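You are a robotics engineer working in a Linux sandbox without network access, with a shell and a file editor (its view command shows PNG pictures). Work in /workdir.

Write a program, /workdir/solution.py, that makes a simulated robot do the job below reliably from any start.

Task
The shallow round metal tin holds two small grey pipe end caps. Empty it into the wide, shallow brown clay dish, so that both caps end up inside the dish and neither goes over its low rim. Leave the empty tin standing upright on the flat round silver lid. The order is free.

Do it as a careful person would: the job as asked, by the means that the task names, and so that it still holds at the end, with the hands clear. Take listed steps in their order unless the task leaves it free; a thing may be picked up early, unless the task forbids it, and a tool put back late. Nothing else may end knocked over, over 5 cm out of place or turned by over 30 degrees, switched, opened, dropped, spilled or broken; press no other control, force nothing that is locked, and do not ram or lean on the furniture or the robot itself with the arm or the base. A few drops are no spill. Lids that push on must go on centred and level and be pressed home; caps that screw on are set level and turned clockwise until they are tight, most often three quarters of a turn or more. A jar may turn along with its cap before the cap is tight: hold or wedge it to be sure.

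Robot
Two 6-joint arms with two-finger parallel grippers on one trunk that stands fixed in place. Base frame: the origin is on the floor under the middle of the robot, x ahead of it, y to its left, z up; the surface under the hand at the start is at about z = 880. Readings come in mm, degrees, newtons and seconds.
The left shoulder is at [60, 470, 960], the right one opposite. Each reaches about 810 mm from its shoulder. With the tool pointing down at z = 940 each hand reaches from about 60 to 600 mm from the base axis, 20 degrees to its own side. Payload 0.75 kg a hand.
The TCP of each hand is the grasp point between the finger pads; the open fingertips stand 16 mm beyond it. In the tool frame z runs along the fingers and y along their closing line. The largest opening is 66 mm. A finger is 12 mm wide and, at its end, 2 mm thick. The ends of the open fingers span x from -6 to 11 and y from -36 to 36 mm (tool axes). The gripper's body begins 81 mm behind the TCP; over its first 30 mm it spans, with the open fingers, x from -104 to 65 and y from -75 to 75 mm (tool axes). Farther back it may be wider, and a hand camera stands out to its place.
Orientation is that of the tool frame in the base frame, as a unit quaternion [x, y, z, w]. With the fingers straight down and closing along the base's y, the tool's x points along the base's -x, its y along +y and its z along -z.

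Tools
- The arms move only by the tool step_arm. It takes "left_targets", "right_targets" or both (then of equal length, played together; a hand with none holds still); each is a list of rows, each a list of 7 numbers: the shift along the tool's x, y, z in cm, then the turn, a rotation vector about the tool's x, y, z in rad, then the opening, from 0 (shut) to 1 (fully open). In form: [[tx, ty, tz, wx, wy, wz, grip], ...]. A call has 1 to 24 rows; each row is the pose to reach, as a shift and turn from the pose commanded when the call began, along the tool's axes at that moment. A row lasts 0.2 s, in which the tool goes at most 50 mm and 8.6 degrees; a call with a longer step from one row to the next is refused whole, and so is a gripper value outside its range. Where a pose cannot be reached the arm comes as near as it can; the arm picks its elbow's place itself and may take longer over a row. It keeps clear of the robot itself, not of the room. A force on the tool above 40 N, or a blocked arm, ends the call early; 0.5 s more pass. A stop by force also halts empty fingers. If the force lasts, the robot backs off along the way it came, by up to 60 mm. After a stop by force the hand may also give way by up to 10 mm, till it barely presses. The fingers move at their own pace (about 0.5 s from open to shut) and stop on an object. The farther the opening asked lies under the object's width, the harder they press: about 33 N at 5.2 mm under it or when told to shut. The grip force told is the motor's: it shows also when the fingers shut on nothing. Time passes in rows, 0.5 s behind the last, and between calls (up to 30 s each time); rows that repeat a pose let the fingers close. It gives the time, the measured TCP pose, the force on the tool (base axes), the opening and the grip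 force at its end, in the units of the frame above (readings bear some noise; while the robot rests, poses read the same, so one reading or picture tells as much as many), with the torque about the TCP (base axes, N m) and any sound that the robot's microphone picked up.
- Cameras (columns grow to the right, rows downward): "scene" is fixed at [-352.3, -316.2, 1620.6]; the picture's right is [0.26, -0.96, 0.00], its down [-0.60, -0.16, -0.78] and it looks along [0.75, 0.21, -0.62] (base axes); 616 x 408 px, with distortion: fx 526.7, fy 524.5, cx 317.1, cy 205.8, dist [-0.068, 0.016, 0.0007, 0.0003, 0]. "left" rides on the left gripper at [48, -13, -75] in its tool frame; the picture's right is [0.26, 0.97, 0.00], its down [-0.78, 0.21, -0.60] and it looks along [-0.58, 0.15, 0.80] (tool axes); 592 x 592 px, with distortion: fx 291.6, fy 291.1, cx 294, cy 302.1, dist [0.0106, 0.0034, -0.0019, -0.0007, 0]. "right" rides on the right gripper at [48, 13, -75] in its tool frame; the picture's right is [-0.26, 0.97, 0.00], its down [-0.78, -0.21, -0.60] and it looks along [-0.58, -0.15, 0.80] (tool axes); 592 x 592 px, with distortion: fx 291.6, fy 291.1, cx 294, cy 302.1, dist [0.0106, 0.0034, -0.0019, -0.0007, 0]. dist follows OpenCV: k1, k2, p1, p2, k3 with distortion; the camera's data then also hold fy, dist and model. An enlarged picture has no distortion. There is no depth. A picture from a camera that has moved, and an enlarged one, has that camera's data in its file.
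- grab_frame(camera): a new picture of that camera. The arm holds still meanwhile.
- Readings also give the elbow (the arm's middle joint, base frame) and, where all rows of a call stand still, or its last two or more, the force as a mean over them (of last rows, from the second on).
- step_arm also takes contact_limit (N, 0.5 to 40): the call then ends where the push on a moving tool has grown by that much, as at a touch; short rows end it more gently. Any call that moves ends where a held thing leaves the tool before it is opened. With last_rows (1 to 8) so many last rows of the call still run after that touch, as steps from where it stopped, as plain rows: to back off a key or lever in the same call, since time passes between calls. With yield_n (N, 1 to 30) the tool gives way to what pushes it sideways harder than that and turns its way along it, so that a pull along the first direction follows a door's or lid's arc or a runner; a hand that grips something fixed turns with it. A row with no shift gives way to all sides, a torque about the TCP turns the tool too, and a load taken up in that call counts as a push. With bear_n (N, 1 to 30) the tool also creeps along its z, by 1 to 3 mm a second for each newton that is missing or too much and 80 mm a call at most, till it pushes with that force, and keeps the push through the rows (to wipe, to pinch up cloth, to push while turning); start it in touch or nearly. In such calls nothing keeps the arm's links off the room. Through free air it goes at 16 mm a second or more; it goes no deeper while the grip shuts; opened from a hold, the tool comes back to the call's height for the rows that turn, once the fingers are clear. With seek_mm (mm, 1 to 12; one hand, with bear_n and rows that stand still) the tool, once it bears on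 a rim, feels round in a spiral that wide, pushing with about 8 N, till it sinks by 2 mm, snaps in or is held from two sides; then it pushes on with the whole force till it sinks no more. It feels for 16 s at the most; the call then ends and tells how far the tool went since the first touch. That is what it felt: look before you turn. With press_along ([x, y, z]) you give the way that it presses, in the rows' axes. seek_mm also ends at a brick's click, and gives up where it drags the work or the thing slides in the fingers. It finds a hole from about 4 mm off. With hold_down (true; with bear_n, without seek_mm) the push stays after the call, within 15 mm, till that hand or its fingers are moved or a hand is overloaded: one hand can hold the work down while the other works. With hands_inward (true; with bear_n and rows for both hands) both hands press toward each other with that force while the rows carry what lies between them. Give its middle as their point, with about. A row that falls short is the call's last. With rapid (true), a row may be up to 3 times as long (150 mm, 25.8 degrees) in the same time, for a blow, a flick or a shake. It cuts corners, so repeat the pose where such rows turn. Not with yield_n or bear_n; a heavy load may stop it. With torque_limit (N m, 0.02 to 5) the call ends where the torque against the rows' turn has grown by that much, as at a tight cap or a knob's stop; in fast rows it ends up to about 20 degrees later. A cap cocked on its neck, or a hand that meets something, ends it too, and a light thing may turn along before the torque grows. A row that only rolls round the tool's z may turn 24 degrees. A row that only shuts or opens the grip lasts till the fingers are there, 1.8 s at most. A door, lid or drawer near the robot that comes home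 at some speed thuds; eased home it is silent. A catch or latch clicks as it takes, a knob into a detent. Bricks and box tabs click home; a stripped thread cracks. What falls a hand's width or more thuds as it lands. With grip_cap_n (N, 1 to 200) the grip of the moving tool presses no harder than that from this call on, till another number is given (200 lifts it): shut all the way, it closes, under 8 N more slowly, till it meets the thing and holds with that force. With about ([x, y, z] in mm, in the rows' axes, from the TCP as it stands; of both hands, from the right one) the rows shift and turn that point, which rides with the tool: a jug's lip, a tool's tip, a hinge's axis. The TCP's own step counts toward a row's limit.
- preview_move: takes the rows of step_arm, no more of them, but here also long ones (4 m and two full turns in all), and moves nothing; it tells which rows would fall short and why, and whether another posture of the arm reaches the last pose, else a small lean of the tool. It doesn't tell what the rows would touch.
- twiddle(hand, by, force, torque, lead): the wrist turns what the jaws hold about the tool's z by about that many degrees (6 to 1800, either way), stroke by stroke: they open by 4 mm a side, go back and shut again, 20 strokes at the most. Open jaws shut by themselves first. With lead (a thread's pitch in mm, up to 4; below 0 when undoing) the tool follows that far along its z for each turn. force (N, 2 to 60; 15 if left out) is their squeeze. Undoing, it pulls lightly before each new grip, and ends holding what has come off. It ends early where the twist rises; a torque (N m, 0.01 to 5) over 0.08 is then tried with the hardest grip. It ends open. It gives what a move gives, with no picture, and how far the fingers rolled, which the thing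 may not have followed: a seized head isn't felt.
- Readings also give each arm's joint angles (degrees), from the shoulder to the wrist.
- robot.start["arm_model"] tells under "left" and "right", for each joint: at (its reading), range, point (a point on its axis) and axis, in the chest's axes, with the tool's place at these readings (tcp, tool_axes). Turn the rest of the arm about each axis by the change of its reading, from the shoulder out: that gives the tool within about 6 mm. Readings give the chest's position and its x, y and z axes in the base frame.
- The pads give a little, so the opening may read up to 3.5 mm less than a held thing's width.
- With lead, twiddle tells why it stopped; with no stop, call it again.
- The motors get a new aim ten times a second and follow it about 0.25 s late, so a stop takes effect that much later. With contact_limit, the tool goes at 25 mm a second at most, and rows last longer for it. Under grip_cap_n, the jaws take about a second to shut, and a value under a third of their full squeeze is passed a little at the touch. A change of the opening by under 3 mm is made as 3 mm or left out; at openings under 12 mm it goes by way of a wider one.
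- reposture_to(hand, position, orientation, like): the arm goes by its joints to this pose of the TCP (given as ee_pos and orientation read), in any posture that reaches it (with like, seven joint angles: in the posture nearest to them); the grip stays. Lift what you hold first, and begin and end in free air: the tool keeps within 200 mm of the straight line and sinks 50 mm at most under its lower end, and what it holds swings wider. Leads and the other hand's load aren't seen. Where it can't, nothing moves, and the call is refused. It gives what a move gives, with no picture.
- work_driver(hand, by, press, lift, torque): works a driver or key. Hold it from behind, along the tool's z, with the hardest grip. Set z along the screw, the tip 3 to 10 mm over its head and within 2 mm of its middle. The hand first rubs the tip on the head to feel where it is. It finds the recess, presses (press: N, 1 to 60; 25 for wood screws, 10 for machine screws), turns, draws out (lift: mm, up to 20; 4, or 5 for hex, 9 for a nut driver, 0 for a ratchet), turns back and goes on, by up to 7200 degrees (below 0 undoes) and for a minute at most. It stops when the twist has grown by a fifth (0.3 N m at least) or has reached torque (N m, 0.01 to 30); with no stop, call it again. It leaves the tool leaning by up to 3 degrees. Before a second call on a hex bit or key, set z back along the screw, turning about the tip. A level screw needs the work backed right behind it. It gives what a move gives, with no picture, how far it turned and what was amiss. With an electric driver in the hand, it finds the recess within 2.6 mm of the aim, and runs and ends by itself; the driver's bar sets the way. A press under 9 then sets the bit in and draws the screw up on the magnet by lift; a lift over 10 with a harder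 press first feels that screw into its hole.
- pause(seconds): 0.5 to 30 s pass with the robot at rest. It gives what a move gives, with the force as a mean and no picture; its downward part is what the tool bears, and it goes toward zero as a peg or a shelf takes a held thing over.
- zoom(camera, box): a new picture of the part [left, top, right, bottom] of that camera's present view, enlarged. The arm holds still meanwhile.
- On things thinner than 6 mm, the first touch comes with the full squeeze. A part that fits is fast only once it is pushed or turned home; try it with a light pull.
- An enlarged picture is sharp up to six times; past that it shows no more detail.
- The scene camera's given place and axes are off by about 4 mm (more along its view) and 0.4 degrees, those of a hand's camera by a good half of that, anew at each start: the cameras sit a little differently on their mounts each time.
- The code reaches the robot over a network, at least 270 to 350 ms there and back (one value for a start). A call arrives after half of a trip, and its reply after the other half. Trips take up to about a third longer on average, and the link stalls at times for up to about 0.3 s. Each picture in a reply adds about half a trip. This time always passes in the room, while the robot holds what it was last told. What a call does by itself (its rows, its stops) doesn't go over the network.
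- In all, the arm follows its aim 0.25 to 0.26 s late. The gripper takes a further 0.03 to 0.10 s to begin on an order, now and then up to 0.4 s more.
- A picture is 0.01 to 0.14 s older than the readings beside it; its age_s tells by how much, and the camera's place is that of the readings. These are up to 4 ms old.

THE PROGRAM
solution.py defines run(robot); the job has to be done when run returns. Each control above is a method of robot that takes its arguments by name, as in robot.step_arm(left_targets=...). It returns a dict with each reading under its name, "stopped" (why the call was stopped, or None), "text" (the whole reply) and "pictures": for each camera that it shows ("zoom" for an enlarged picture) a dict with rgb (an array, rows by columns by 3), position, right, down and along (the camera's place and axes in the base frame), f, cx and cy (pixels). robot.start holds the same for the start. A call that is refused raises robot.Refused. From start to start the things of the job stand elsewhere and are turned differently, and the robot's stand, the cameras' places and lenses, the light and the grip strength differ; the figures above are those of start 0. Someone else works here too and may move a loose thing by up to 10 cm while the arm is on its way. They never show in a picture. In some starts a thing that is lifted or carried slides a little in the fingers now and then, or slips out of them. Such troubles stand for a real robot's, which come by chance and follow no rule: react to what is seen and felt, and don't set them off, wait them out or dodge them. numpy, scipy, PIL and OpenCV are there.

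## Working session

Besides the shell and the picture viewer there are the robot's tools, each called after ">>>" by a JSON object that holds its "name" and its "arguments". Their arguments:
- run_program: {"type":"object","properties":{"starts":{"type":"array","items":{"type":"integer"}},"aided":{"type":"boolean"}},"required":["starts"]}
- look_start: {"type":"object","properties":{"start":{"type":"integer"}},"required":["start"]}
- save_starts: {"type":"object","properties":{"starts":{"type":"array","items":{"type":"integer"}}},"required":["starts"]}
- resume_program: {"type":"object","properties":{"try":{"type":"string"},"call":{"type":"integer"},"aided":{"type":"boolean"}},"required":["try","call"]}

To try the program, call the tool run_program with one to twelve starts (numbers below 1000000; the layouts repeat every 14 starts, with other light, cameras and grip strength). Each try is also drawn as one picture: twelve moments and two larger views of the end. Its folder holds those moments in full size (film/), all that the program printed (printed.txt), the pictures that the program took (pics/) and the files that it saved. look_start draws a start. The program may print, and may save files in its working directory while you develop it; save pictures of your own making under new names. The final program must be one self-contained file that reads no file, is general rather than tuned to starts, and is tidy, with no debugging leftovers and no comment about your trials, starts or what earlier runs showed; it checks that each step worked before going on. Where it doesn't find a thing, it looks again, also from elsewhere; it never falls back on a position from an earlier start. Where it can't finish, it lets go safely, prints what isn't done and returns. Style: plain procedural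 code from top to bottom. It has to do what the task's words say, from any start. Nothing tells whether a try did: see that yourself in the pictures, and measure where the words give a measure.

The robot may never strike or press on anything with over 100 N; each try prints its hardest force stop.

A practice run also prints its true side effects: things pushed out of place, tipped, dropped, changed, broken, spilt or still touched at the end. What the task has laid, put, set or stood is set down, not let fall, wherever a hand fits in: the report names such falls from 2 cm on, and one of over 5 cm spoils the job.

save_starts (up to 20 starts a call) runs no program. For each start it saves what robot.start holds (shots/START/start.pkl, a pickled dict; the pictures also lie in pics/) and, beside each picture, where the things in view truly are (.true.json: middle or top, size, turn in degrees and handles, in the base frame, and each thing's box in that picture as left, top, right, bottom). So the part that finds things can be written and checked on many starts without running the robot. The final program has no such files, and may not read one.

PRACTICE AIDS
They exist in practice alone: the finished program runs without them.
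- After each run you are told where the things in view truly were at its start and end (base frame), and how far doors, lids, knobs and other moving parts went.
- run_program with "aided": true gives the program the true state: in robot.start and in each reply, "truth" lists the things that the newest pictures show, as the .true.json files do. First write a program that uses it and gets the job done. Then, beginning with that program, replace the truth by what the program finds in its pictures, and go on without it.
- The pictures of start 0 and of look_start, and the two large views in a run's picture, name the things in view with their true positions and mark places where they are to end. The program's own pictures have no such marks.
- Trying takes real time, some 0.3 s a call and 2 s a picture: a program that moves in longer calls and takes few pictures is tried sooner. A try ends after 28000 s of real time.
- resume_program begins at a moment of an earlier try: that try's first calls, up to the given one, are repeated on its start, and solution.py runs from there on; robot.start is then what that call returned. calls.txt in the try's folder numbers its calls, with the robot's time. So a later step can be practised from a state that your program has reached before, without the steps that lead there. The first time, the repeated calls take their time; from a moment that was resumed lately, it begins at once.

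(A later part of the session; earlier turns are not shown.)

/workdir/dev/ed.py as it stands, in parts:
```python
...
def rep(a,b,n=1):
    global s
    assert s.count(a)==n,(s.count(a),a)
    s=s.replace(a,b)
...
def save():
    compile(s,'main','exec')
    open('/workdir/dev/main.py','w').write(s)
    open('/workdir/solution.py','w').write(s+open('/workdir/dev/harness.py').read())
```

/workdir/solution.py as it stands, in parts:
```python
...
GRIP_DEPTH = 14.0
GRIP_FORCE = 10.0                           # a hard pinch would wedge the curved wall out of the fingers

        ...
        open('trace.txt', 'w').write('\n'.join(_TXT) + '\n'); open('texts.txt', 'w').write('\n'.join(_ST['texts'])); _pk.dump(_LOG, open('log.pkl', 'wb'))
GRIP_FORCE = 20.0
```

```bash
cd /workdir && sed -n 700,1100p dev/main.py; cat dev/harness.py; cat dev/ed.py
```

```text
            S['held'] = held @ pose(turn('z', np.degrees(np.arctan2(-side[0], side[1]))))
            return


def hide_tin(cam, tin):
    """A picture without the pixels of the tin at that pose."""
    outline = project(cam, place(tin, np.r_[circle(TIN_R + 3), circle(TIN_R + 3, -TIN_H)]))
    outline = outline[np.isfinite(outline).all(1)].astype(np.int32)
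    free = cam['open'].copy()
    if len(outline):
        cv2.fillConvexPoly(free, cv2.convexHull(outline), 0)
    return dict(cam, open=free)


def survey(S):
    """Map the counter with the scene camera and get a first idea of where the things are."""
    cam = scene_view(S, grid(*AREA, TOP, 15))
    G = grid(*AREA, TOP)
    S['map'], S['bare'] = (G, np.zeros(G.shape[:2], np.float32)), np.zeros(G.shape[:2], np.uint8)
    note_bare(S, cam)
    hand = look(S, S['robot'].start['pictures']['right'])
    for name in RIMS:
        find(S, [cam, hand] if hand['located'] else [cam], name)


# ---------------------------------------------------------------- the steps of the job

def stance(S, candidates, opening, above):
    """Of the candidates (hand pose, bonus, label), the one with most room that can be reached from above."""
    others = clutter(S)
    low = [others + (0, 0, h) for h in (10, 30, 50)]
    if 'dish' in S['at']:
        low += [S['at']['dish'] + circle(DISH_R + 2 - d / 2, -d) for d in (0, 10, 20)]
    low, high = np.concatenate(low), np.concatenate([others + (0, 0, h) for h in (80, 120, 160, 200, 240)])

    def merit(candidate):
        T, bonus, _ = candidate
        room = [-2 * np.log(np.exp(-hand_gap(place(inv(T), P), opening) / 2).sum() + 1e-9) for P in (low, high)]
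        counter = hand_gap(place(inv(T), grid(T[:2, 3] - 240, T[:2, 3] + 240, TOP - 5, 8)), opening).min()
        failures = sum(norm(gap(T, other)) < 30 for other in S['blocked'])
        return (np.interp(room[0], [-15, 2, 16], [-45, 2, 16]) + 0.2 * min(room[1], 30)
                + np.interp(counter, [0, 12], [-60, 0]) - 25 * failures + bonus)

    for T, _, label in sorted(candidates, key=merit, reverse=True):
        way = way_to(S, raised(T, above))
        if way and plan(S, way + route(S, way[-1], raised(T, -8))) is not None:
            return T, label
    raise Setback('there is no way to reach it')


def look_down(S, point, swing=-50):
    """Look down on a point between the open fingers. swing: the best heading, counted from the arm's."""
    sight = [5, 0, 16] - S['mount'][:3, 3]
    candidates = []
    for turned in np.arange(-100, -19, 10):
        R = hand_pose((0, 0, 0), bearing(S, point) + turned, 37)[:3, :3]
        for back in (0, 40, 80):
            shift = R @ sight * 145 / (R @ sight)[2] - R @ [5, 0, 16] - turn('z', bearing(S, point)) @ [back, 0, 0]
            candidates.append((pose(R, np.r_[point[:2], TOP] + shift), -0.04 * abs(turned - swing) - 0.1 * back, None))
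    S['opening'] = FULL_OPENING
    travel(S, stance(S, candidates, FULL_OPENING, 0)[0])
    return look(S)


def draw_back(S, y):
    """Hold the hand high over the counter's near edge, where it hides little, and look from there."""
    now = true_pose(S, S['aim'])
    S['opening'] = FULL_OPENING
    travel(S, pose(now[:3, :3], (min(now[0, 3], 300), y, max(now[2, 3], TOP + 200))), mm=35)
    return look(S)


def seek(S, name):
    """Find a thing with the empty hand, from one side after another. Gives the hand's picture of it."""
    for attempt, (dx, dy, swing) in enumerate([(0, 0, -50), (-50, 80, -40), (0, 0, -90), (-50, -50, -70), (-50, 170, -40)]):
        near = S['at'].get(name, S['at'].get('tin', np.r_[np.mean(AREA, 0), TOP]))
        hand = look_down(S, near + (dx, dy, 0), swing)
        if hand['located'] and name == 'tin' and S['lifted']:
            if find_fallen_tin(S, [hand, scene_near(S, 100, near)]):
                return hand
        elif hand['located'] and find(S, [hand], name) is not None:
            return hand
        if attempt == 1:
            hand = draw_back(S, near[1] + 60)
            find(S, [scene_view(S, grid(*AREA, TOP, 15)), hand], name, 400)
    raise Setback('the %s was not found' % name)


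def grip_tin(S, best_lean):
    """Pinch the tin's wall and lift it. Gives the hand's lean."""
    for _ in range(5):
        away = bearing(S, S['at']['tin'])
        grips = [(pose(S['slope'] @ turn('z', away + swing)) @ grip_pose(lean), swing, lean)
                 for swing in range(-140, -14, 5) for lean in LEANS]
        T, lean = stance(S, [(pose(p=S['at']['tin']) @ grip, -0.4 * abs(best_lean - lean) - 0.03 * abs(swing + 60), lean)
                             for grip, swing, lean in grips], 18, 70)
        up = S['slope'][:, 2]
        for height, opening, pace, limit in ((70, 50, 25, 8), (24, 18, 12, 4)):
            S['opening'], last = opening, S['at']['tin']
            settle(S, pose(p=height * up) @ T, limit - 1.5, mm=pace)
            hand = look(S)
            moved = find(S, [hand], 'tin')
            if moved is None or moved > limit:
                break
            T = pose(p=S['at']['tin'] - last) @ T
        else:
            travel(S, T, mm=6, free=False)
            if here(S)[2, 3] < T[2, 3] + 6:
                settle(S, T, 2)
                set_fingers(S, 0)
                if holding(S) and S['reply']['right_opening'] < 12:
                    S['grip'], S['held'], S['lifted'] = inv(grip_pose(lean)), inv(grip_pose(lean)), True
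                    travel(S, raised(T, 40), mm=10)
                    return lean
                set_fingers(S, 24)
            S['blocked'].append(T)
        travel(S, raised(T, 70), mm=12)
        if moved is None:
            seek(S, 'tin')
    raise Setback('the tin could not be gripped')


def tin_now(S):
    return true_pose(S, S['aim']) @ S['held']


def carry_route(S, tin, floor):
    """Hand poses that bring the held tin to a pose with its lowest point no lower than floor, or None."""
    body = np.r_[circle(TIN_R), circle(TIN_R, -TIN_H)]
    poses = route(S, true_pose(S, S['aim']), tin @ inv(S['held']), S['held'])
    return within_reach(S, [raised(T, max(0, floor - place(T @ S['held'], body)[:, 2].min())) for T in poses])


def carry(S, tin, floor, **how):
    follow(S, carry_route(S, tin, floor), **how)


def pouring_pose(S, tilt):
    """The tin's pose with its lip low over the dish's middle and the hand in line with the arm."""
    dish, hand = S['at']['dish'], inv(S['held'])
    heading = bearing(S, dish) - 180
    for _ in range(4):
        R = turn('z', heading) @ turn('y', tilt)
        lip = np.r_[dish[:2], TOP + DISH_FLOOR + 28] + turn('z', heading) @ [-12, 0, 0]
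        tin = pose(R, lip - R @ [TIN_R, 0, 0])
        T = tin @ hand
        heading += bearing(S, T[:3, 3]) - 180 - heading_of(S, T)
    around = np.r_[dish + circle(DISH_R + 2), grid(dish[:2] - 260, dish[:2] + 260, TOP + 5, 8).reshape(-1, 3)]
    body = np.r_[circle(TIN_R), circle(TIN_R, -TIN_H)]
    while True:
        P = place(tin, body)
        under = TOP + np.interp(norm(P[:, :2] - dish[:2], axis=1), [45, 65], [DISH_FLOOR + 25, DISH_H + 8])
        if (P[:, 2] > under).all() and hand_gap(place(inv(tin @ hand), around), 4).min() > 10:
            return tin
        tin = raised(tin, 1.5)


def tip(S, first, last, degrees):
    tilts = np.linspace(first, last, int(abs(last - first) / 5) + 2)
    follow(S, [pouring_pose(S, tilt) @ inv(S['held']) for tilt in tilts], mm=20, degrees=degrees, planar=True)


def check(S, name):
    """With the tin in hand, see the grip and a thing afresh. Gives how far the thing has moved."""
    hand, scene = look(S), scene_near(S, 55, S['at'][name], tin_now(S)[:3, 3])
    measure_grip(S, hand, scene)
    moved = find(S, [hand, scene], name)
    return find(S, [scene_near(S, 170, S['at'][name])], name) if moved is None else moved


def pour(S, steepest):
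    """Tip the held tin over the dish and bring it back."""
    floor = TOP + DISH_H + 10
    check(S, 'dish')
    carry(S, tin_now(S), floor, mm=10)
    for _ in range(4):
        ready = next((tilt for tilt in (35, 45, 55, 65) if carry_route(S, pouring_pose(S, tilt), floor)), 72)
        carry(S, pouring_pose(S, ready), floor)
        moved = check(S, 'dish')
        if moved is None:
            raise Setback('the dish is not where it was')
        if moved < 10:
            break
    S['pours'] += 1
    tip(S, ready, 85, 6)
    tip(S, 85, steepest, 2.5)
    S['reply'] = S['robot'].pause(seconds=1)
    tip(S, steepest, ready + 5, 7)
    carry(S, tin_now(S), floor, mm=10)
    measure_grip(S, look(S), scene_near(S, 55, tin_now(S)[:3, 3]))


def standing_pose(S, point):
    """The held tin's pose standing on a point, turned so that the hand has room."""
    away = bearing(S, point)
    tins = [(pose(turn('z', away + swing), point + (0, 0, TIN_H)), swing) for swing in range(-130, -14, 5)]
    return stance(S, [(tin @ inv(S['held']), -0.03 * abs(swing + 30), tin) for tin, swing in tins], 34, 70)[1]


def set_down(S, tin):
    """Bring the tin over a pose, lower it level until it bears, let go and lift the hand off."""
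    carry(S, raised(tin, 60), TOP + DISH_H + 10)
    carry(S, raised(tin, 22), TOP, mm=10)
    measure_grip(S, look(S), scene_near(S, 55, tin_now(S)[:3, 3]))
    T = tin @ inv(S['held'])
    settle(S, raised(T, 8), 2, mm=6)
    start = here(S)[2, 3]
    for depth in np.arange(3, 25, 3):
        follow(S, [raised(T, 8 - depth)], free=False)
        if depth - (start - here(S)[2, 3]) > 3:
            break
    let_go(S)


def let_go(S):
    if S['held'] is not None:
        S['at']['tin'], S['slope'] = np.r_[tin_now(S)[:2, 3], TOP + TIN_H + 2], np.eye(3)
    set_fingers(S, max(S['opening'], 34))
    S['held'], S['aim'] = None, read_joints(S)
    travel(S, raised(here(S), np.clip(TOP + 110 - here(S)[2, 3], 5, 80)), mm=10)


def stand_on_lid(S):
    """See the lid past the tilted tin, then set the tin down there."""
    floor = TOP + DISH_H + 10
    for back, side, height in ((55, 50, 85), (85, 20, 110)) * 2:
        tin, tilt = standing_pose(S, S['at']['lid']), np.clip(170 - tilt_of(S['held']), 0, 30)
        ways = (carry_route(S, tin @ pose(turn('y', tilt * k), (-back, -side, height)), floor) for k in (1, 0.5, 0))
        follow(S, next(filter(None, ways), None))
        moved = check(S, 'lid')
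        if moved is not None and moved < 10:
            break
    set_down(S, standing_pose(S, S['at']['lid']))


def fetch_cap(S):
    """Search the counter for a spilt cap, pick it up and lay it in the dish. Gives whether one was found."""
    dish, tin = S['at']['dish'], S['at']['tin']
    for point in (dish, (dish + tin) / 2, dish - (70, 0, 0), tin, (dish + tin) / 2 - (90, 0, 0)):
        cap = cap_on_counter(S, look_down(S, point), point, 220)
        if cap is not None:
            break
    else:
        return False
    hands = [(hand_pose((0, 0, 0), bearing(S, cap) + swing, lean), swing) for swing in range(-170, -9, 10) for lean in (15, 30)]
    T = stance(S, [(pose(p=cap - (0, 0, 5) - H[:3, :3] @ [4, 0, 16]) @ H, -0.03 * abs(swing + 60), None)
                   for H, swing in hands], 44, 70)[0]
    settle(S, raised(T, 70), 5)
    again = cap_on_counter(S, look(S), cap, 25)
    if again is None:
        raise Setback('the cap is not where it seemed to be')
    T, S['opening'] = pose(p=again - cap) @ T, 44
    settle(S, raised(T, 25), 2.5, mm=12)
    travel(S, T, mm=6, free=False)
    set_fingers(S, 0)
    travel(S, raised(T, 65), mm=10)
    if S['reply']['right_opening'] < 12:
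        S['blocked'].append(T)
        raise Setback('the cap could not be gripped')
    find(S, [look(S), scene_near(S, 90, dish)], 'dish')
    T = hand_pose(np.r_[S['at']['dish'][:2], T[2, 3] + DISH_FLOOR + 4], bearing(S, dish) - 50, 180 - tilt_of(T))
    settle(S, raised(T, 55), 4)
    travel(S, T, mm=8, free=False)
    let_go(S)
    return True


def free_spot(S):
    """The nearest place where the tin can stand on bare counter, away from the dish."""
    G = S['map'][0]
    free = S['bare'] * (norm(G[..., :2] - S['at']['dish'][:2], axis=-1) > DISH_R)
    room = cv2.distanceTransform(np.pad(free, 1), cv2.DIST_L2, 5)[1:-1, 1:-1]
    merit = np.minimum(room, TIN_R + 15) - 0.02 * norm(G - tin_now(S)[:3, 3], axis=-1)
    return G[np.unravel_index(merit.argmax(), merit.shape)]


def recover(S):
    """Get the hand empty and free. A held tin is stood on the lid or else on the counter."""
    if not holding(S) and S['held'] is not None:
        S['at']['tin'], S['slope'], S['held'] = np.r_[tin_now(S)[:2, 3], TOP + TIN_H + 2], np.eye(3), None
    if S['aim'][4] < 15:                    # the wrist is bent up as for pouring
        now = true_pose(S, S['aim'])
        high = raised(now, 40)
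        follow(S, route(S, now, high) + route(S, high, hand_pose(high[:3, 3], heading_of(S, now), 0)), planar=True)
    for spot in (lambda: S['at']['lid'], lambda: free_spot(S)):
        try:
            if S['held'] is not None and holding(S):
                carry(S, tin_now(S), TOP + DISH_H + 10, mm=10)
                set_down(S, standing_pose(S, spot()))
        except Setback as trouble:
            print('Setback:', trouble)
    if S['opening'] == 0 or here(S)[2, 3] < TOP + 90:
        let_go(S)


def take_stock(S):
    """Find the things with the empty hand. Gives the caps missing in the dish, and whether the tin is empty and on the lid."""
    hand = seek(S, 'tin')
    lid_seen = find(S, [hand], 'lid') is not None
    if 'lid' not in S['at']:
        seek(S, 'lid')
    if not S['lifted']:
        if find(S, [hand], 'dish') is None:
            seek(S, 'dish')
        return 2, False, False
    caps = caps_in_dish(S, seek(S, 'dish'))
    empty = caps >= 2 or S['pours'] > 0 and tin_is_empty(S, hand)
    if empty and caps < 2:
        caps = max(caps, caps_in_dish(S, look_down(S, S['at']['dish'] - (25, 0, 0), -85)))
    lid_seen = find(S, [scene_near(S, 130, S['at']['lid'])], 'lid') is not None or lid_seen
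    on_lid = not lid_seen and norm(S['at']['tin'][:2] - S['at']['lid'][:2]) < 15 and tilt_of(tin_pose(S)) < 5
    return max(2 - caps, 0), empty, on_lid


def run(robot):
    S = begin(robot)
    missing, on_lid = 2, False
    park_left(robot)
    survey(S)
    for rounds_left in range(7, -1, -1):
        try:
            recover(S)
            if not S['lifted']:
                draw_back(S, S['at'].get('tin', np.mean(AREA, 0))[1] - 30)
            missing, empty, on_lid = take_stock(S)
            to_pour = not empty and S['pours'] < 4
            if rounds_left and (to_pour or not on_lid):
                if grip_tin(S, 40 if to_pour else 15) >= 30 and to_pour:
                    pour(S, 126 if S['pours'] else 120)
                stand_on_lid(S)
            elif not (rounds_left and missing and fetch_cap(S)):
                draw_back(S, S['at']['dish'][1] + 100)
                break
        except (Setback, robot.Refused) as trouble:
            print('Setback:', trouble)
    if missing:
        print('Not done: %d of the caps are not in the dish.' % missing)
    if not on_lid:
        print('Not done: the tin does not stand on the lid.')


# ================= development harness (not part of the final program)
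import pickle as _pk, traceback as _tb, time as _time
np.set_printoptions(precision=1, suppress=True, linewidth=250)
_LOG, _TXT, _ST = [], [], {}
def _say(*a): _TXT.append(' '.join(str(x) for x in a))
def _slim(cam):
    if cam is None: return None
    if '_slim' not in cam or cam['_slim'][0] is not cam['open']:
        c = {k: v for k, v in cam.items() if k != '_slim'}
        c['rgb'] = cv2.imencode('.png', cam['rgb'].astype(np.uint8))[1]; c['open'] = cv2.imencode('.png', (cam['open'] * 255).astype(np.uint8))[1]
        cam['_slim'] = (cam['open'], c)
    return cam['_slim'][1]
def _tr(*names):
    return [(t['name'].split()[-1], t['centre'], t.get('tilt')) for t in _ST.get('truth') or [] if t['name'] in names]
class _Proxy:
    def __init__(s, r): s.r = r; s.start = r.start; s.Refused = r.Refused; s.n = 0
    def __getattr__(s, name):
        def call(**k):
            s.n += 1; out = getattr(s.r, name)(**k); _ST['n'] = s.n
            _ST.setdefault('texts', []).append('#%d %s rows %d: %s' % (s.n, name, len(k.get('right_targets', [])), out.get('text')))
            for l in out.get('text', '').split('\n'):
                if 'leant' in l or 'out of reach' in l: _say('  !! call', s.n, l); print('!!', s.n, l[:70])
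            if 'truth' in out: _ST['truth'] = out['truth']
            if 'clock' in out: _ST['t'] = out['clock']
            extra = {k: v for k, v in out.items() if not k.startswith(('left', 'right', 'chest')) and k not in ('text', 'clock', 'truth', 'pictures', 'taken', 'stopped', 'stops so far') and 'times; it' not in k}
            if out.get('stopped') or extra: _say('  !! call', s.n, name, out.get('stopped'), extra)
            return out
        return call
def _wrap(name, after):
    f = globals().get(name)
    if f is None: return
    def g(*a, **k):
        out = f(*a, **k); after(out, *a, **k); return out
    globals()[name] = g
def _enter(name):
    f = globals().get(name)
    if f is None: return
    def g(*a, **k):
        _say('==', name, 'call', _ST.get('n'), 't', _ST.get('t'))
        try: return f(*a, **k)
        except Setback as e: _say('  SETBACK in', name, e); raise
    globals()[name] = g
def _a_follow(out, S, poses, *a, **k):
    r = S['reply']; _say('  move c%d t%.0f' % (_ST['n'], r['clock']), here(S)[:3, 3], 'err', gap(here(S), poses[-1]), 'op', r['right_opening'], 'Fz', r['right_ft_force'][2], 'q', S['aim'].round(0))
def _a_look(out, S, *a, **k):
    _ST['S'] = S; _LOG.append(('look', _slim(out), {'truth': _ST.get('truth'), 'held': S['held'], 'at': dict(S['at']), 'n': _ST.get('n')}))
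    _say('  look #%d' % (len(_LOG) - 1), out['located'], _tr('pad tin', 'pipe end cap'))
def _a_scene(out, S, *a, **k):
    _ST['S'] = S; _LOG.append(('scene', _slim(out), {'truth': _ST.get('truth'), 'held': S['held'], 'at': dict(S['at']), 'n': _ST.get('n')}))
def _a_peak(out, G, s): _ST['peak'] = (out[0], out[1], np.where(norm(G - out[0], axis=-1) > 25, s, 0).max())
def _a_find(out, S, cams, name, *a, **k):
    _say('   find', name, len(cams), _ST['peak'][0], '%.2f next %.2f' % _ST['peak'][1:], 'NONE' if out is None else 'moved %.0f' % out, _tr({'tin': 'pad tin', 'lid': 'tin lid', 'dish': 'clay dish'}[name]))
def _a_rim(out, cams, *a, **k):
    _say('   rim', np.round(out[1], 2).tolist(), 'mid', place(out[0], [0, 0, -15]), 'tilt %.1f' % tilt_of(out[0]), _tr('pad tin'))
def _a_grip(out, S, *a, **k): _say('   held', gap(inv(S['grip']) @ S['held'], np.eye(4)))
def _a_stance(out, S, *a, **k):
    _say('   stance %.0f' % heading_of(S, out[0]), 'lean %.0f' % (180 - tilt_of(out[0]))); _LOG.append(('stance', None, {'clutter': clutter(S), 'bare': np.packbits(S['bare'] > 0), 'T': out[0], 'at': dict(S['at'])}))
_wrap('follow', _a_follow); _wrap('look', _a_look); _wrap('scene_view', _a_scene); _wrap('peak', _a_peak); _wrap('find', _a_find); _wrap('fit_tin', _a_rim)
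_wrap('measure_grip', _a_grip); _wrap('stance', _a_stance)
for _n in ('caps_in_dish', 'find_fallen_tin', 'take_stock', 'tin_is_empty', 'cap_on_counter'): _wrap(_n, lambda out, *a, _n=_n, **k: _say('  ', _n, out))
for _n in ('survey', 'grip_tin', 'pour', 'stand_on_lid', 'set_down', 'take_stock', 'seek', 'recover', 'fetch_cap'): _enter(_n)
_run = run
def run(robot):
    _ST['truth'] = robot.start.get('truth'); t0 = _time.process_time()
    try: _run(_Proxy(robot))
    except Exception: _say(_tb.format_exc()); print('CRASH', _tb.format_exc()[-70:])
    finally:
        _say('cpu %.0f' % (_time.process_time() - t0), 'errors', _ST['S']['errors'], 'lag', _ST['S']['lag'].tolist().__repr__()[:0])
        open('trace.txt', 'w').write('\n'.join(_TXT) + '\n'); open('texts.txt', 'w').write('\n'.join(_ST['texts'])); _pk.dump(_LOG, open('log.pkl', 'wb'))
import re
s=open('/workdir/dev/main.py').read()
def rep(a,b,n=1):
    global s
    assert s.count(a)==n,(s.count(a),a)
    s=s.replace(a,b)
def func(name,new):
    global s
    m=re.search(r'^def %s\(.*?(?=^\n\n(?:def |# ---)|\Z)'%name,s,re.S|re.M); assert m,name
    if new.strip(): s=s[:m.start()]+new.strip('\n')+'\n'+s[m.end():]
    else: s=s[:m.start()]+s[m.end()+2:]
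def save():
    compile(s,'main','exec')
    open('/workdir/dev/main.py','w').write(s)
    open('/workdir/solution.py','w').write(s+open('/workdir/dev/harness.py').read())
```

```bash
cd /workdir && python - <<'E'
exec(open('/workdir/dev/ed.py').read())
rep("GRIP_FORCE = 10.0  ","GRIP_FORCE = 20.0  ")
save()
E
tail -3 solution.py; grep -n GRIP_FORCE solution.py
```

```text
    finally:
        _say('cpu %.0f' % (_time.process_time() - t0), 'errors', _ST['S']['errors'], 'lag', _ST['S']['lag'].tolist().__repr__()[:0])
        open('trace.txt', 'w').write('\n'.join(_TXT) + '\n'); open('texts.txt', 'w').write('\n'.join(_ST['texts'])); _pk.dump(_LOG, open('log.pkl', 'wb'))
25:GRIP_FORCE = 20.0                           # a hard pinch would wedge the curved wall out of the fingers
286:    send(S, [S['command']] * 4, grip_cap_n=GRIP_FORCE)
```

>>> {"name": "run_program", "arguments": {"starts": [57,58,59,60,61,62,63,64]}}

```text
start 57: the program ran to its end; ended at 131 s after 58 calls; force stops 0; side effects: none; picture: runs/016_start57/film.png
truly, at the start (base frame, mm): pipe end cap middle [560.0, -150.0, 893.0], turned -90.0 degrees; clay dish middle [560.0, -310.0, 898.0], turned -90.0 degrees; pipe end cap middle [560.0, -190.0, 893.0], turned -90.0 degrees; pad tin middle [560.0, -170.0, 895.0], turned -90.0 degrees; tin lid middle [544.0, -63.0, 882.0], turned -1.0 degrees; duct tape middle [436.0, -7.0, 905.0], turned -90.0 degrees; forty millimetre deck screw middle [418.0, -361.0, 883.0], turned -60.0 degrees; forty millimetre deck screw middle [466.0, -343.0, 883.0], turned -20.0 degrees; forty millimetre deck screw middle [412.0, -85.0, 883.0], turned -72.0 degrees; forty millimetre deck screw middle [455.0, -80.0, 883.0], turned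 -5.0 degrees; motor oil can middle [555.0, -515.0, 1047.0], turned -94.0 degrees; drip emitter middle [596.0, 69.0, 890.0], turned -90.0 degrees; pole clamp middle [653.0, -55.0, 1059.0], turned -90.0 degrees; rusty nipple middle [659.0, -204.0, 894.0], turned -102.0 degrees; corroded flat bar middle [721.0, -190.0, 912.0], turned -102.0 degrees; coffee maker stop button middle [771.0, -230.0, 1112.0], slid to -0.0 (shut 0.0, open 4.0)
truly, at the end (base frame, mm): pipe end cap middle [537.0, -326.0, 893.0], turned 57.0 degrees; clay dish middle [560.0, -310.0, 898.0], turned -90.0 degrees; pipe end cap middle [511.0, -316.0, 895.0], turned 106.0 degrees; pad tin middle [545.0, -64.0, 899.0], turned -26.0 degrees; tin lid middle [544.0, -63.0, 882.0], turned -1.0 degrees; forty millimetre deck screw middle [412.0, -85.0, 883.0], turned -72.0 degrees; forty millimetre deck screw middle [418.0, -361.0, 883.0], turned -60.0 degrees; forty millimetre deck screw middle [455.0, -80.0, 883.0], turned -5.0 degrees; forty millimetre deck screw middle [466.0, -343.0, 883.0], turned -20.0 degrees; duct tape middle [436.0, -7.0, 905.0], turned -90.0 degrees; pole clamp middle [653.0, -55.0, 1059.0], turned -90.0 degrees; rusty nipple middle [659.0, -204.0, 894.0], turned -102.0 degrees; motor oil can middle [555.0, -515.0, 1047.0], turned -94.0 degrees
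truly, parts that move: coffee maker stop button slides from 0 (shut) to 4 (open) mm: -0 at the start, -0 to -0 on the way, -0 at the end; brew button slides from 0 (shut) to 4 (open) mm: -0 at the start, -0 to -0 on the way, -0 at the end

start 58: the program ran to its end; ended at 77 s after 36 calls; force stops 0; side effects: pad tin tipped; pad tin is still touched; picture: runs/016_start58/film.png
truly, at the start (base frame, mm): pipe end cap middle [560.0, -150.0, 893.0], turned -90.0 degrees; clay dish middle [560.0, -310.0, 898.0], turned -90.0 degrees; pipe end cap middle [560.0, -190.0, 893.0], turned -90.0 degrees; pad tin middle [560.0, -170.0, 895.0], turned -90.0 degrees; tin lid middle [543.0, -66.0, 882.0], turned -8.0 degrees; duct tape middle [436.0, -7.0, 905.0], turned -90.0 degrees; forty millimetre deck screw middle [418.0, -361.0, 883.0], turned -60.0 degrees; forty millimetre deck screw middle [466.0, -343.0, 883.0], turned -20.0 degrees; forty millimetre deck screw middle [412.0, -85.0, 883.0], turned -72.0 degrees; forty millimetre deck screw middle [455.0, -80.0, 883.0], turned -5.0 degrees; motor oil can middle [555.0, -515.0, 1047.0], turned -94.0 degrees; drip emitter middle [596.0, 69.0, 890.0], turned -90.0 degrees; pole clamp middle [653.0, -55.0, 1059.0], turned -90.0 degrees; rusty nipple middle [659.0, -204.0, 894.0], turned -102.0 degrees; corroded flat bar middle [721.0, -190.0, 912.0], turned -102.0 degrees; coffee maker stop button middle [771.0, -230.0, 1112.0], slid to -0.0 (shut 0.0, open 4.0)
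truly, at the end (base frame, mm): clay dish middle [560.0, -310.0, 898.0], turned -90.0 degrees; pad tin middle [604.0, -292.0, 978.0], turned 138.0 degrees; tin lid middle [543.0, -66.0, 882.0], turned -8.0 degrees; rusty nipple middle [659.0, -204.0, 894.0], turned -102.0 degrees; corroded flat bar middle [721.0, -190.0, 912.0], turned -102.0 degrees; old pipe middle [714.0, -188.0, 892.0], turned -89.0 degrees; black hose middle [738.0, -345.0, 913.0]; corroded pipe middle [741.0, -195.0, 891.0], turned -89.0 degrees; sprinkler base middle [740.0, -393.0, 931.0], turned -90.0 degrees; pole clamp middle [653.0, -55.0, 1059.0], turned -90.0 degrees; forty millimetre deck screw middle [455.0, -80.0, 883.0], turned -5.0 degrees; coffee maker stop button middle [771.0, -230.0, 1112.0], slid to -0.0 (shut 0.0, open 4.0); brew button middle [773.0, -190.0, 1112.0], slid to -0.0 (shut 0.0, open 4.0); motor oil can middle [555.0, -515.0, 1047.0], turned -94.0 degrees; coffee jug middle [824.0, -179.0, 972.0], turned -122.0 degrees; coffee pad drawer middle [820.0, -192.0, 1065.0], slid to 0.0 (shut 0.0, open 95.0)
truly, parts that move: coffee maker stop button slides from 0 (shut) to 4 (open) mm: -0 at the start, -0 to -0 on the way, -0 at the end; brew button slides from 0 (shut) to 4 (open) mm: -0 at the start, -0 to -0 on the way, -0 at the end; coffee pad drawer slides from 0 (shut) to 95 (open) mm: 0 at the start, 0 to 0 on the way, 0 at the end
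Setback: there is no way to reach it
Setback: a place is out of reach
Setback: a place is out of reach
Setback: a place is out of reach
Setback: a place is out of reach
Setback: a place is out of reach
Setback: a place is out of reach
Setback: a place is out of reach
Not done: 2 of the caps are not in the dish.
Not done: the tin does not stand on the lid.

start 59: the program ran to its end; ended at 137 s after 63 calls; force stops 0; side effects: none; picture: runs/016_start59/film.png
truly, at the start (base frame, mm): pipe end cap middle [480.0, -142.0, 893.0], turned -98.0 degrees; clay dish middle [510.0, -310.0, 898.0], turned -90.0 degrees; pipe end cap middle [474.0, -182.0, 893.0], turned -98.0 degrees; pad tin middle [477.0, -162.0, 895.0], turned -98.0 degrees; tin lid middle [475.0, -66.0, 882.0], turned -90.0 degrees; duct tape middle [386.0, -7.0, 905.0], turned -90.0 degrees; forty millimetre deck screw middle [368.0, -361.0, 883.0], turned -60.0 degrees; forty millimetre deck screw middle [416.0, -343.0, 883.0], turned -20.0 degrees; forty millimetre deck screw middle [362.0, -85.0, 883.0], turned -72.0 degrees; forty millimetre deck screw middle [405.0, -80.0, 883.0], turned -5.0 degrees; motor oil can middle [505.0, -515.0, 1047.0], turned -94.0 degrees; drip emitter middle [546.0, 69.0, 890.0], turned -90.0 degrees; pole clamp middle [603.0, -55.0, 1059.0], turned -90.0 degrees; rusty nipple middle [609.0, -204.0, 894.0], turned -102.0 degrees; coffee maker stop button middle [721.0, -230.0, 1112.0], slid to -0.0 (shut 0.0, open 4.0); corroded flat bar middle [671.0, -190.0, 912.0], turned -102.0 degrees
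truly, at the end (base frame, mm): pipe end cap middle [462.0, -301.0, 893.0], turned 93.0 degrees; clay dish middle [510.0, -310.0, 898.0], turned -90.0 degrees; pipe end cap middle [528.0, -267.0, 895.0], turned 40.0 degrees; pad tin middle [479.0, -63.0, 899.0], turned -48.0 degrees; tin lid middle [476.0, -65.0, 882.0], turned -90.0 degrees; forty millimetre deck screw middle [362.0, -85.0, 883.0], turned -72.0 degrees; forty millimetre deck screw middle [405.0, -80.0, 883.0], turned -5.0 degrees; forty millimetre deck screw middle [368.0, -361.0, 883.0], turned -60.0 degrees; forty millimetre deck screw middle [416.0, -343.0, 883.0], turned -20.0 degrees; duct tape middle [386.0, -7.0, 905.0], turned -90.0 degrees; pole clamp middle [603.0, -55.0, 1059.0], turned -90.0 degrees; rusty nipple middle [609.0, -204.0, 894.0], turned -102.0 degrees; motor oil can middle [505.0, -515.0, 1047.0], turned -94.0 degrees; corroded flat bar middle [671.0, -190.0, 912.0], turned -102.0 degrees; old pipe middle [664.0, -188.0, 892.0], turned -89.0 degrees; drip emitter middle [546.0, 69.0, 890.0], turned -90.0 degrees
truly, parts that move: coffee maker stop button slides from 0 (shut) to 4 (open) mm: -0 at the start, -0 to -0 on the way, -0 at the end; brew button slides from 0 (shut) to 4 (open) mm: -0 at the start, -0 to -0 on the way, -0 at the end
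!! 52 right hand out of reach, approached as far as the arm can: row 1 (row 
Setback: the arm fell short

start 60: the program ran to its end; ended at 131 s after 58 calls; force stops 0; side effects: none; picture: runs/016_start60/film.png
truly, at the start (base frame, mm): pipe end cap middle [460.0, -150.0, 893.0], turned -90.0 degrees; clay dish middle [460.0, -310.0, 898.0], turned -90.0 degrees; pipe end cap middle [460.0, -190.0, 893.0], turned -90.0 degrees; pad tin middle [460.0, -170.0, 895.0], turned -90.0 degrees; tin lid middle [447.0, -48.0, 882.0], turned -167.0 degrees; forty millimetre deck screw middle [318.0, -361.0, 883.0], turned -60.0 degrees; forty millimetre deck screw middle [366.0, -343.0, 883.0], turned -20.0 degrees; motor oil can middle [455.0, -515.0, 1047.0], turned -94.0 degrees; forty millimetre deck screw middle [312.0, -85.0, 883.0], turned -72.0 degrees; forty millimetre deck screw middle [355.0, -80.0, 883.0], turned -5.0 degrees; pole clamp middle [553.0, -55.0, 1059.0], turned -90.0 degrees; coffee maker stop button middle [671.0, -230.0, 1112.0], slid to -0.0 (shut 0.0, open 4.0); brew button middle [673.0, -190.0, 1112.0], slid to -0.0 (shut 0.0, open 4.0); duct tape middle [336.0, -7.0, 905.0], turned -90.0 degrees; rusty nipple middle [559.0, -204.0, 894.0], turned -102.0 degrees; tap spout middle [632.0, 569.0, 976.0], turned to -40.0 degrees (shut -60.0, open 60.0)
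truly, at the end (base frame, mm): pipe end cap middle [443.0, -350.0, 895.0], turned -18.0 degrees; clay dish middle [460.0, -310.0, 898.0], turned -90.0 degrees; pipe end cap middle [418.0, -332.0, 895.0], turned -59.0 degrees; pad tin middle [445.0, -45.0, 899.0], turned -19.0 degrees; forty millimetre deck screw middle [312.0, -85.0, 883.0], turned -72.0 degrees; forty millimetre deck screw middle [355.0, -80.0, 883.0], turned -5.0 degrees; forty millimetre deck screw middle [366.0, -343.0, 883.0], turned -20.0 degrees; forty millimetre deck screw middle [318.0, -361.0, 883.0], turned -60.0 degrees; duct tape middle [336.0, -7.0, 905.0], turned -90.0 degrees; pole clamp middle [553.0, -55.0, 1059.0], turned -90.0 degrees; rusty nipple middle [559.0, -204.0, 894.0], turned -102.0 degrees; motor oil can middle [455.0, -515.0, 1047.0], turned -94.0 degrees; corroded flat bar middle [621.0, -190.0, 912.0], turned -102.0 degrees; old pipe middle [614.0, -188.0, 892.0], turned -89.0 degrees; coffee maker stop button middle [671.0, -230.0, 1112.0], slid to -0.0 (shut 0.0, open 4.0); brew button middle [673.0, -190.0, 1112.0], slid to -0.0 (shut 0.0, open 4.0)
truly, parts that move: coffee maker stop button slides from 0 (shut) to 4 (open) mm: -0 at the start, -0 to -0 on the way, -0 at the end; brew button slides from 0 (shut) to 4 (open) mm: -0 at the start, -0 to -0 on the way, -0 at the end; tap spout turns from -60 (shut) to 60 (open) degrees: -40 at the start, -40 to -40 on the way, -40 at the end

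start 61: the program ran to its end; ended at 126 s after 55 calls; force stops 0; side effects: none; picture: runs/016_start61/film.png
truly, at the start (base frame, mm): pipe end cap middle [460.0, -200.0, 893.0], turned -90.0 degrees; clay dish middle [460.0, -360.0, 898.0], turned -90.0 degrees; pipe end cap middle [460.0, -240.0, 893.0], turned -90.0 degrees; pad tin middle [460.0, -220.0, 895.0], turned -90.0 degrees; tin lid middle [439.0, -61.0, 882.0], turned 180.0 degrees; forty millimetre deck screw middle [318.0, -411.0, 883.0], turned -60.0 degrees; forty millimetre deck screw middle [366.0, -393.0, 883.0], turned -20.0 degrees; forty millimetre deck screw middle [312.0, -135.0, 883.0], turned -72.0 degrees; forty millimetre deck screw middle [355.0, -130.0, 883.0], turned -5.0 degrees; motor oil can middle [455.0, -565.0, 1047.0], turned -94.0 degrees; pole clamp middle [553.0, -105.0, 1059.0], turned -90.0 degrees; duct tape middle [336.0, -57.0, 905.0], turned -90.0 degrees; tap spout middle [632.0, 519.0, 976.0], turned to -40.0 degrees (shut -60.0, open 60.0); coffee maker stop button middle [671.0, -280.0, 1112.0], slid to -0.0 (shut 0.0, open 4.0); rusty nipple middle [559.0, -254.0, 894.0], turned -102.0 degrees; brew button middle [673.0, -240.0, 1112.0], slid to -0.0 (shut 0.0, open 4.0)
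truly, at the end (base frame, mm): pipe end cap middle [409.0, -353.0, 895.0], turned 90.0 degrees; clay dish middle [460.0, -360.0, 898.0], turned -90.0 degrees; pipe end cap middle [435.0, -366.0, 893.0], turned 37.0 degrees; pad tin middle [439.0, -62.0, 899.0], turned -17.0 degrees; forty millimetre deck screw middle [312.0, -135.0, 883.0], turned -72.0 degrees; forty millimetre deck screw middle [355.0, -130.0, 883.0], turned -5.0 degrees; forty millimetre deck screw middle [366.0, -393.0, 883.0], turned -20.0 degrees; forty millimetre deck screw middle [318.0, -411.0, 883.0], turned -60.0 degrees; duct tape middle [336.0, -57.0, 905.0], turned -90.0 degrees; pole clamp middle [553.0, -105.0, 1059.0], turned -90.0 degrees; rusty nipple middle [559.0, -254.0, 894.0], turned -102.0 degrees; motor oil can middle [455.0, -565.0, 1047.0], turned -94.0 degrees; corroded flat bar middle [621.0, -240.0, 912.0], turned -102.0 degrees; old pipe middle [614.0, -238.0, 892.0], turned -89.0 degrees; tap spout middle [632.0, 519.0, 976.0], turned to -40.0 degrees (shut -60.0, open 60.0); corroded pipe middle [641.0, -245.0, 891.0], turned -89.0 degrees
truly, parts that move: tap spout turns from -60 (shut) to 60 (open) degrees: -40 at the start, -40 to -40 on the way, -40 at the end; coffee maker stop button slides from 0 (shut) to 4 (open) mm: -0 at the start, -0 to -0 on the way, -0 at the end; brew button slides from 0 (shut) to 4 (open) mm: -0 at the start, -0 to -0 on the way, -0 at the end; coffee pad drawer slides from 0 (shut) to 95 (open) mm: 0 at the start, 0 to 0 on the way, 0 at the end

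start 62: the program ran to its end; ended at 127 s after 56 calls; force stops 0; side effects: none; picture: runs/016_start62/film.png
truly, at the start (base frame, mm): pipe end cap middle [339.0, -200.0, 893.0], turned -92.0 degrees; clay dish middle [410.0, -360.0, 898.0], turned -90.0 degrees; pipe end cap middle [337.0, -240.0, 893.0], turned -92.0 degrees; pad tin middle [338.0, -220.0, 895.0], turned -92.0 degrees; tin lid middle [375.0, -116.0, 882.0], turned -90.0 degrees; motor oil can middle [405.0, -565.0, 1047.0], turned -94.0 degrees; forty millimetre deck screw middle [268.0, -411.0, 883.0], turned -60.0 degrees; forty millimetre deck screw middle [316.0, -393.0, 883.0], turned -20.0 degrees; tap spout middle [582.0, 519.0, 976.0], turned to -40.0 degrees (shut -60.0, open 60.0); forty millimetre deck screw middle [262.0, -135.0, 883.0], turned -72.0 degrees; coffee maker stop button middle [621.0, -280.0, 1112.0], slid to -0.0 (shut 0.0, open 4.0); forty millimetre deck screw middle [305.0, -130.0, 883.0], turned -5.0 degrees; rusty nipple middle [509.0, -254.0, 894.0], turned -102.0 degrees; brew button middle [623.0, -240.0, 1112.0], slid to -0.0 (shut 0.0, open 4.0); pole clamp middle [503.0, -105.0, 1059.0], turned -90.0 degrees; black hose middle [588.0, -395.0, 913.0]
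truly, at the end (base frame, mm): pipe end cap middle [400.0, -399.0, 895.0], turned 32.0 degrees; clay dish middle [410.0, -360.0, 898.0], turned -90.0 degrees; pipe end cap middle [368.0, -387.0, 895.0], turned 15.0 degrees; pad tin middle [377.0, -116.0, 899.0], turned -39.0 degrees; forty millimetre deck screw middle [262.0, -135.0, 883.0], turned -72.0 degrees; forty millimetre deck screw middle [305.0, -130.0, 883.0], turned -5.0 degrees; forty millimetre deck screw middle [316.0, -393.0, 883.0], turned -20.0 degrees; forty millimetre deck screw middle [268.0, -411.0, 883.0], turned -60.0 degrees; duct tape middle [286.0, -57.0, 905.0], turned -90.0 degrees; pole clamp middle [503.0, -105.0, 1059.0], turned -90.0 degrees; rusty nipple middle [509.0, -254.0, 894.0], turned -102.0 degrees; corroded flat bar middle [571.0, -240.0, 912.0], turned -102.0 degrees; tap spout middle [582.0, 519.0, 976.0], turned to -40.0 degrees (shut -60.0, open 60.0); old pipe middle [564.0, -238.0, 892.0], turned -89.0 degrees; coffee maker stop button middle [621.0, -280.0, 1112.0], slid to -0.0 (shut 0.0, open 4.0); brew button middle [623.0, -240.0, 1112.0], slid to -0.0 (shut 0.0, open 4.0)
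truly, parts that move: tap spout turns from -60 (shut) to 60 (open) degrees: -40 at the start, -40 to -40 on the way, -40 at the end; coffee maker stop button slides from 0 (shut) to 4 (open) mm: -0 at the start, -0 to -0 on the way, -0 at the end; brew button slides from 0 (shut) to 4 (open) mm: -0 at the start, -0 to -0 on the way, -0 at the end

start 63: the program ran to its end; ended at 170 s after 80 calls; force stops 0; side effects: none; picture: runs/016_start63/film.png
truly, at the start (base frame, mm): pipe end cap middle [460.0, -150.0, 893.0], turned -90.0 degrees; clay dish middle [460.0, -310.0, 898.0], turned -90.0 degrees; pipe end cap middle [460.0, -190.0, 893.0], turned -90.0 degrees; pad tin middle [460.0, -170.0, 895.0], turned -90.0 degrees; tin lid middle [448.0, -40.0, 882.0], turned -91.0 degrees; motor oil can middle [455.0, -515.0, 1047.0], turned -94.0 degrees; forty millimetre deck screw middle [318.0, -361.0, 883.0], turned -60.0 degrees; forty millimetre deck screw middle [366.0, -343.0, 883.0], turned -20.0 degrees; tap spout middle [632.0, 569.0, 976.0], turned to -40.0 degrees (shut -60.0, open 60.0); tap lever middle [726.0, 472.0, 998.0], turned to -0.0 degrees (shut 0.0, open 30.0); sprinkler base middle [640.0, -393.0, 931.0], turned -90.0 degrees; coffee maker stop button middle [671.0, -230.0, 1112.0], slid to -0.0 (shut 0.0, open 4.0); black hose middle [638.0, -345.0, 913.0]; rusty nipple middle [559.0, -204.0, 894.0], turned -102.0 degrees; brew button middle [673.0, -190.0, 1112.0], slid to -0.0 (shut 0.0, open 4.0); forty millimetre deck screw middle [312.0, -85.0, 883.0], turned -72.0 degrees
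truly, at the end (base frame, mm): pipe end cap middle [425.0, -318.0, 895.0], turned 70.0 degrees; clay dish middle [460.0, -310.0, 898.0], turned -90.0 degrees; pipe end cap middle [410.0, -298.0, 895.0], turned -7.0 degrees; pad tin middle [444.0, -34.0, 899.0], turned -14.0 degrees; forty millimetre deck screw middle [312.0, -85.0, 883.0], turned -72.0 degrees; forty millimetre deck screw middle [355.0, -80.0, 883.0], turned -5.0 degrees; forty millimetre deck screw middle [366.0, -343.0, 883.0], turned -20.0 degrees; forty millimetre deck screw middle [318.0, -361.0, 883.0], turned -60.0 degrees; duct tape middle [336.0, -7.0, 905.0], turned -90.0 degrees; tap spout middle [632.0, 569.0, 976.0], turned to -40.0 degrees (shut -60.0, open 60.0); pole clamp middle [553.0, -55.0, 1059.0], turned -90.0 degrees; rusty nipple middle [559.0, -204.0, 894.0], turned -102.0 degrees; tap lever middle [726.0, 472.0, 998.0], turned to -0.0 degrees (shut 0.0, open 30.0); motor oil can middle [455.0, -515.0, 1047.0], turned -94.0 degrees; corroded flat bar middle [621.0, -190.0, 912.0], turned -102.0 degrees; old pipe middle [614.0, -188.0, 892.0], turned -89.0 degrees
truly, parts that move: tap spout turns from -60 (shut) to 60 (open) degrees: -40 at the start, -40 to -40 on the way, -40 at the end; tap lever turns from 0 (shut) to 30 (open) degrees: -0 at the start, -0 to -0 on the way, -0 at the end; coffee maker stop button slides from 0 (shut) to 4 (open) mm: -0 at the start, -0 to -0 on the way, -0 at the end; brew button slides from 0 (shut) to 4 (open) mm: -0 at the start, -0 to -0 on the way, -0 at the end
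Setback: the arm stopped in row 5 (right hand): the held thing left the tool; the commanded pose is now the measured one

start 64: the program ran to its end; ended at 123 s after 54 calls; force stops 0; side effects: none; picture: runs/016_start64/film.png
truly, at the start (base frame, mm): pipe end cap middle [460.0, -150.0, 893.0], turned -90.0 degrees; clay dish middle [460.0, -310.0, 898.0], turned -90.0 degrees; pipe end cap middle [460.0, -190.0, 893.0], turned -90.0 degrees; pad tin middle [460.0, -170.0, 895.0], turned -90.0 degrees; tin lid middle [441.0, -9.0, 882.0], turned -179.0 degrees; forty millimetre deck screw middle [318.0, -361.0, 883.0], turned -60.0 degrees; forty millimetre deck screw middle [366.0, -343.0, 883.0], turned -20.0 degrees; tap spout middle [632.0, 569.0, 976.0], turned to -40.0 degrees (shut -60.0, open 60.0); motor oil can middle [455.0, -515.0, 1047.0], turned -94.0 degrees; forty millimetre deck screw middle [312.0, -85.0, 883.0], turned -72.0 degrees; forty millimetre deck screw middle [355.0, -80.0, 883.0], turned -5.0 degrees; rusty nipple middle [559.0, -204.0, 894.0], turned -102.0 degrees; duct tape middle [336.0, -7.0, 905.0], turned -90.0 degrees; tap lever middle [726.0, 472.0, 998.0], turned to -0.0 degrees (shut 0.0, open 30.0); pole clamp middle [553.0, -55.0, 1059.0], turned -90.0 degrees; coffee maker stop button middle [671.0, -230.0, 1112.0], slid to -0.0 (shut 0.0, open 4.0)
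truly, at the end (base frame, mm): pipe end cap middle [462.0, -328.0, 895.0], turned 45.0 degrees; clay dish middle [460.0, -310.0, 898.0], turned -90.0 degrees; pipe end cap middle [414.0, -327.0, 895.0], turned 164.0 degrees; pad tin middle [443.0, -9.0, 899.0], turned -20.0 degrees; forty millimetre deck screw middle [312.0, -85.0, 883.0], turned -72.0 degrees; forty millimetre deck screw middle [366.0, -343.0, 883.0], turned -20.0 degrees; forty millimetre deck screw middle [318.0, -361.0, 883.0], turned -60.0 degrees; duct tape middle [336.0, -7.0, 905.0], turned -90.0 degrees; tap spout middle [632.0, 569.0, 976.0], turned to -40.0 degrees (shut -60.0, open 60.0); pole clamp middle [553.0, -55.0, 1059.0], turned -90.0 degrees; rusty nipple middle [559.0, -204.0, 894.0], turned -102.0 degrees; tap lever middle [726.0, 472.0, 998.0], turned to -0.0 degrees (shut 0.0, open 30.0); motor oil can middle [455.0, -515.0, 1047.0], turned -94.0 degrees; corroded flat bar middle [621.0, -190.0, 912.0], turned -102.0 degrees; old pipe middle [614.0, -188.0, 892.0], turned -89.0 degrees; brew button middle [673.0, -190.0, 1112.0], slid to -0.0 (shut 0.0, open 4.0)
truly, parts that move: tap spout turns from -60 (shut) to 60 (open) degrees: -40 at the start, -40 to -40 on the way, -40 at the end; tap lever turns from 0 (shut) to 30 (open) degrees: -0 at the start, -0 to -0 on the way, -0 at the end; coffee maker stop button slides from 0 (shut) to 4 (open) mm: -0 at the start, -0 to -0 on the way, -0 at the end; brew button slides from 0 (shut) to 4 (open) mm: -0 at the start, -0 to -0 on the way, -0 at the end; coffee pad drawer slides from 0 (shut) to 95 (open) mm: 0 at the start, 0 to 0 on the way, 0 at the end
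```

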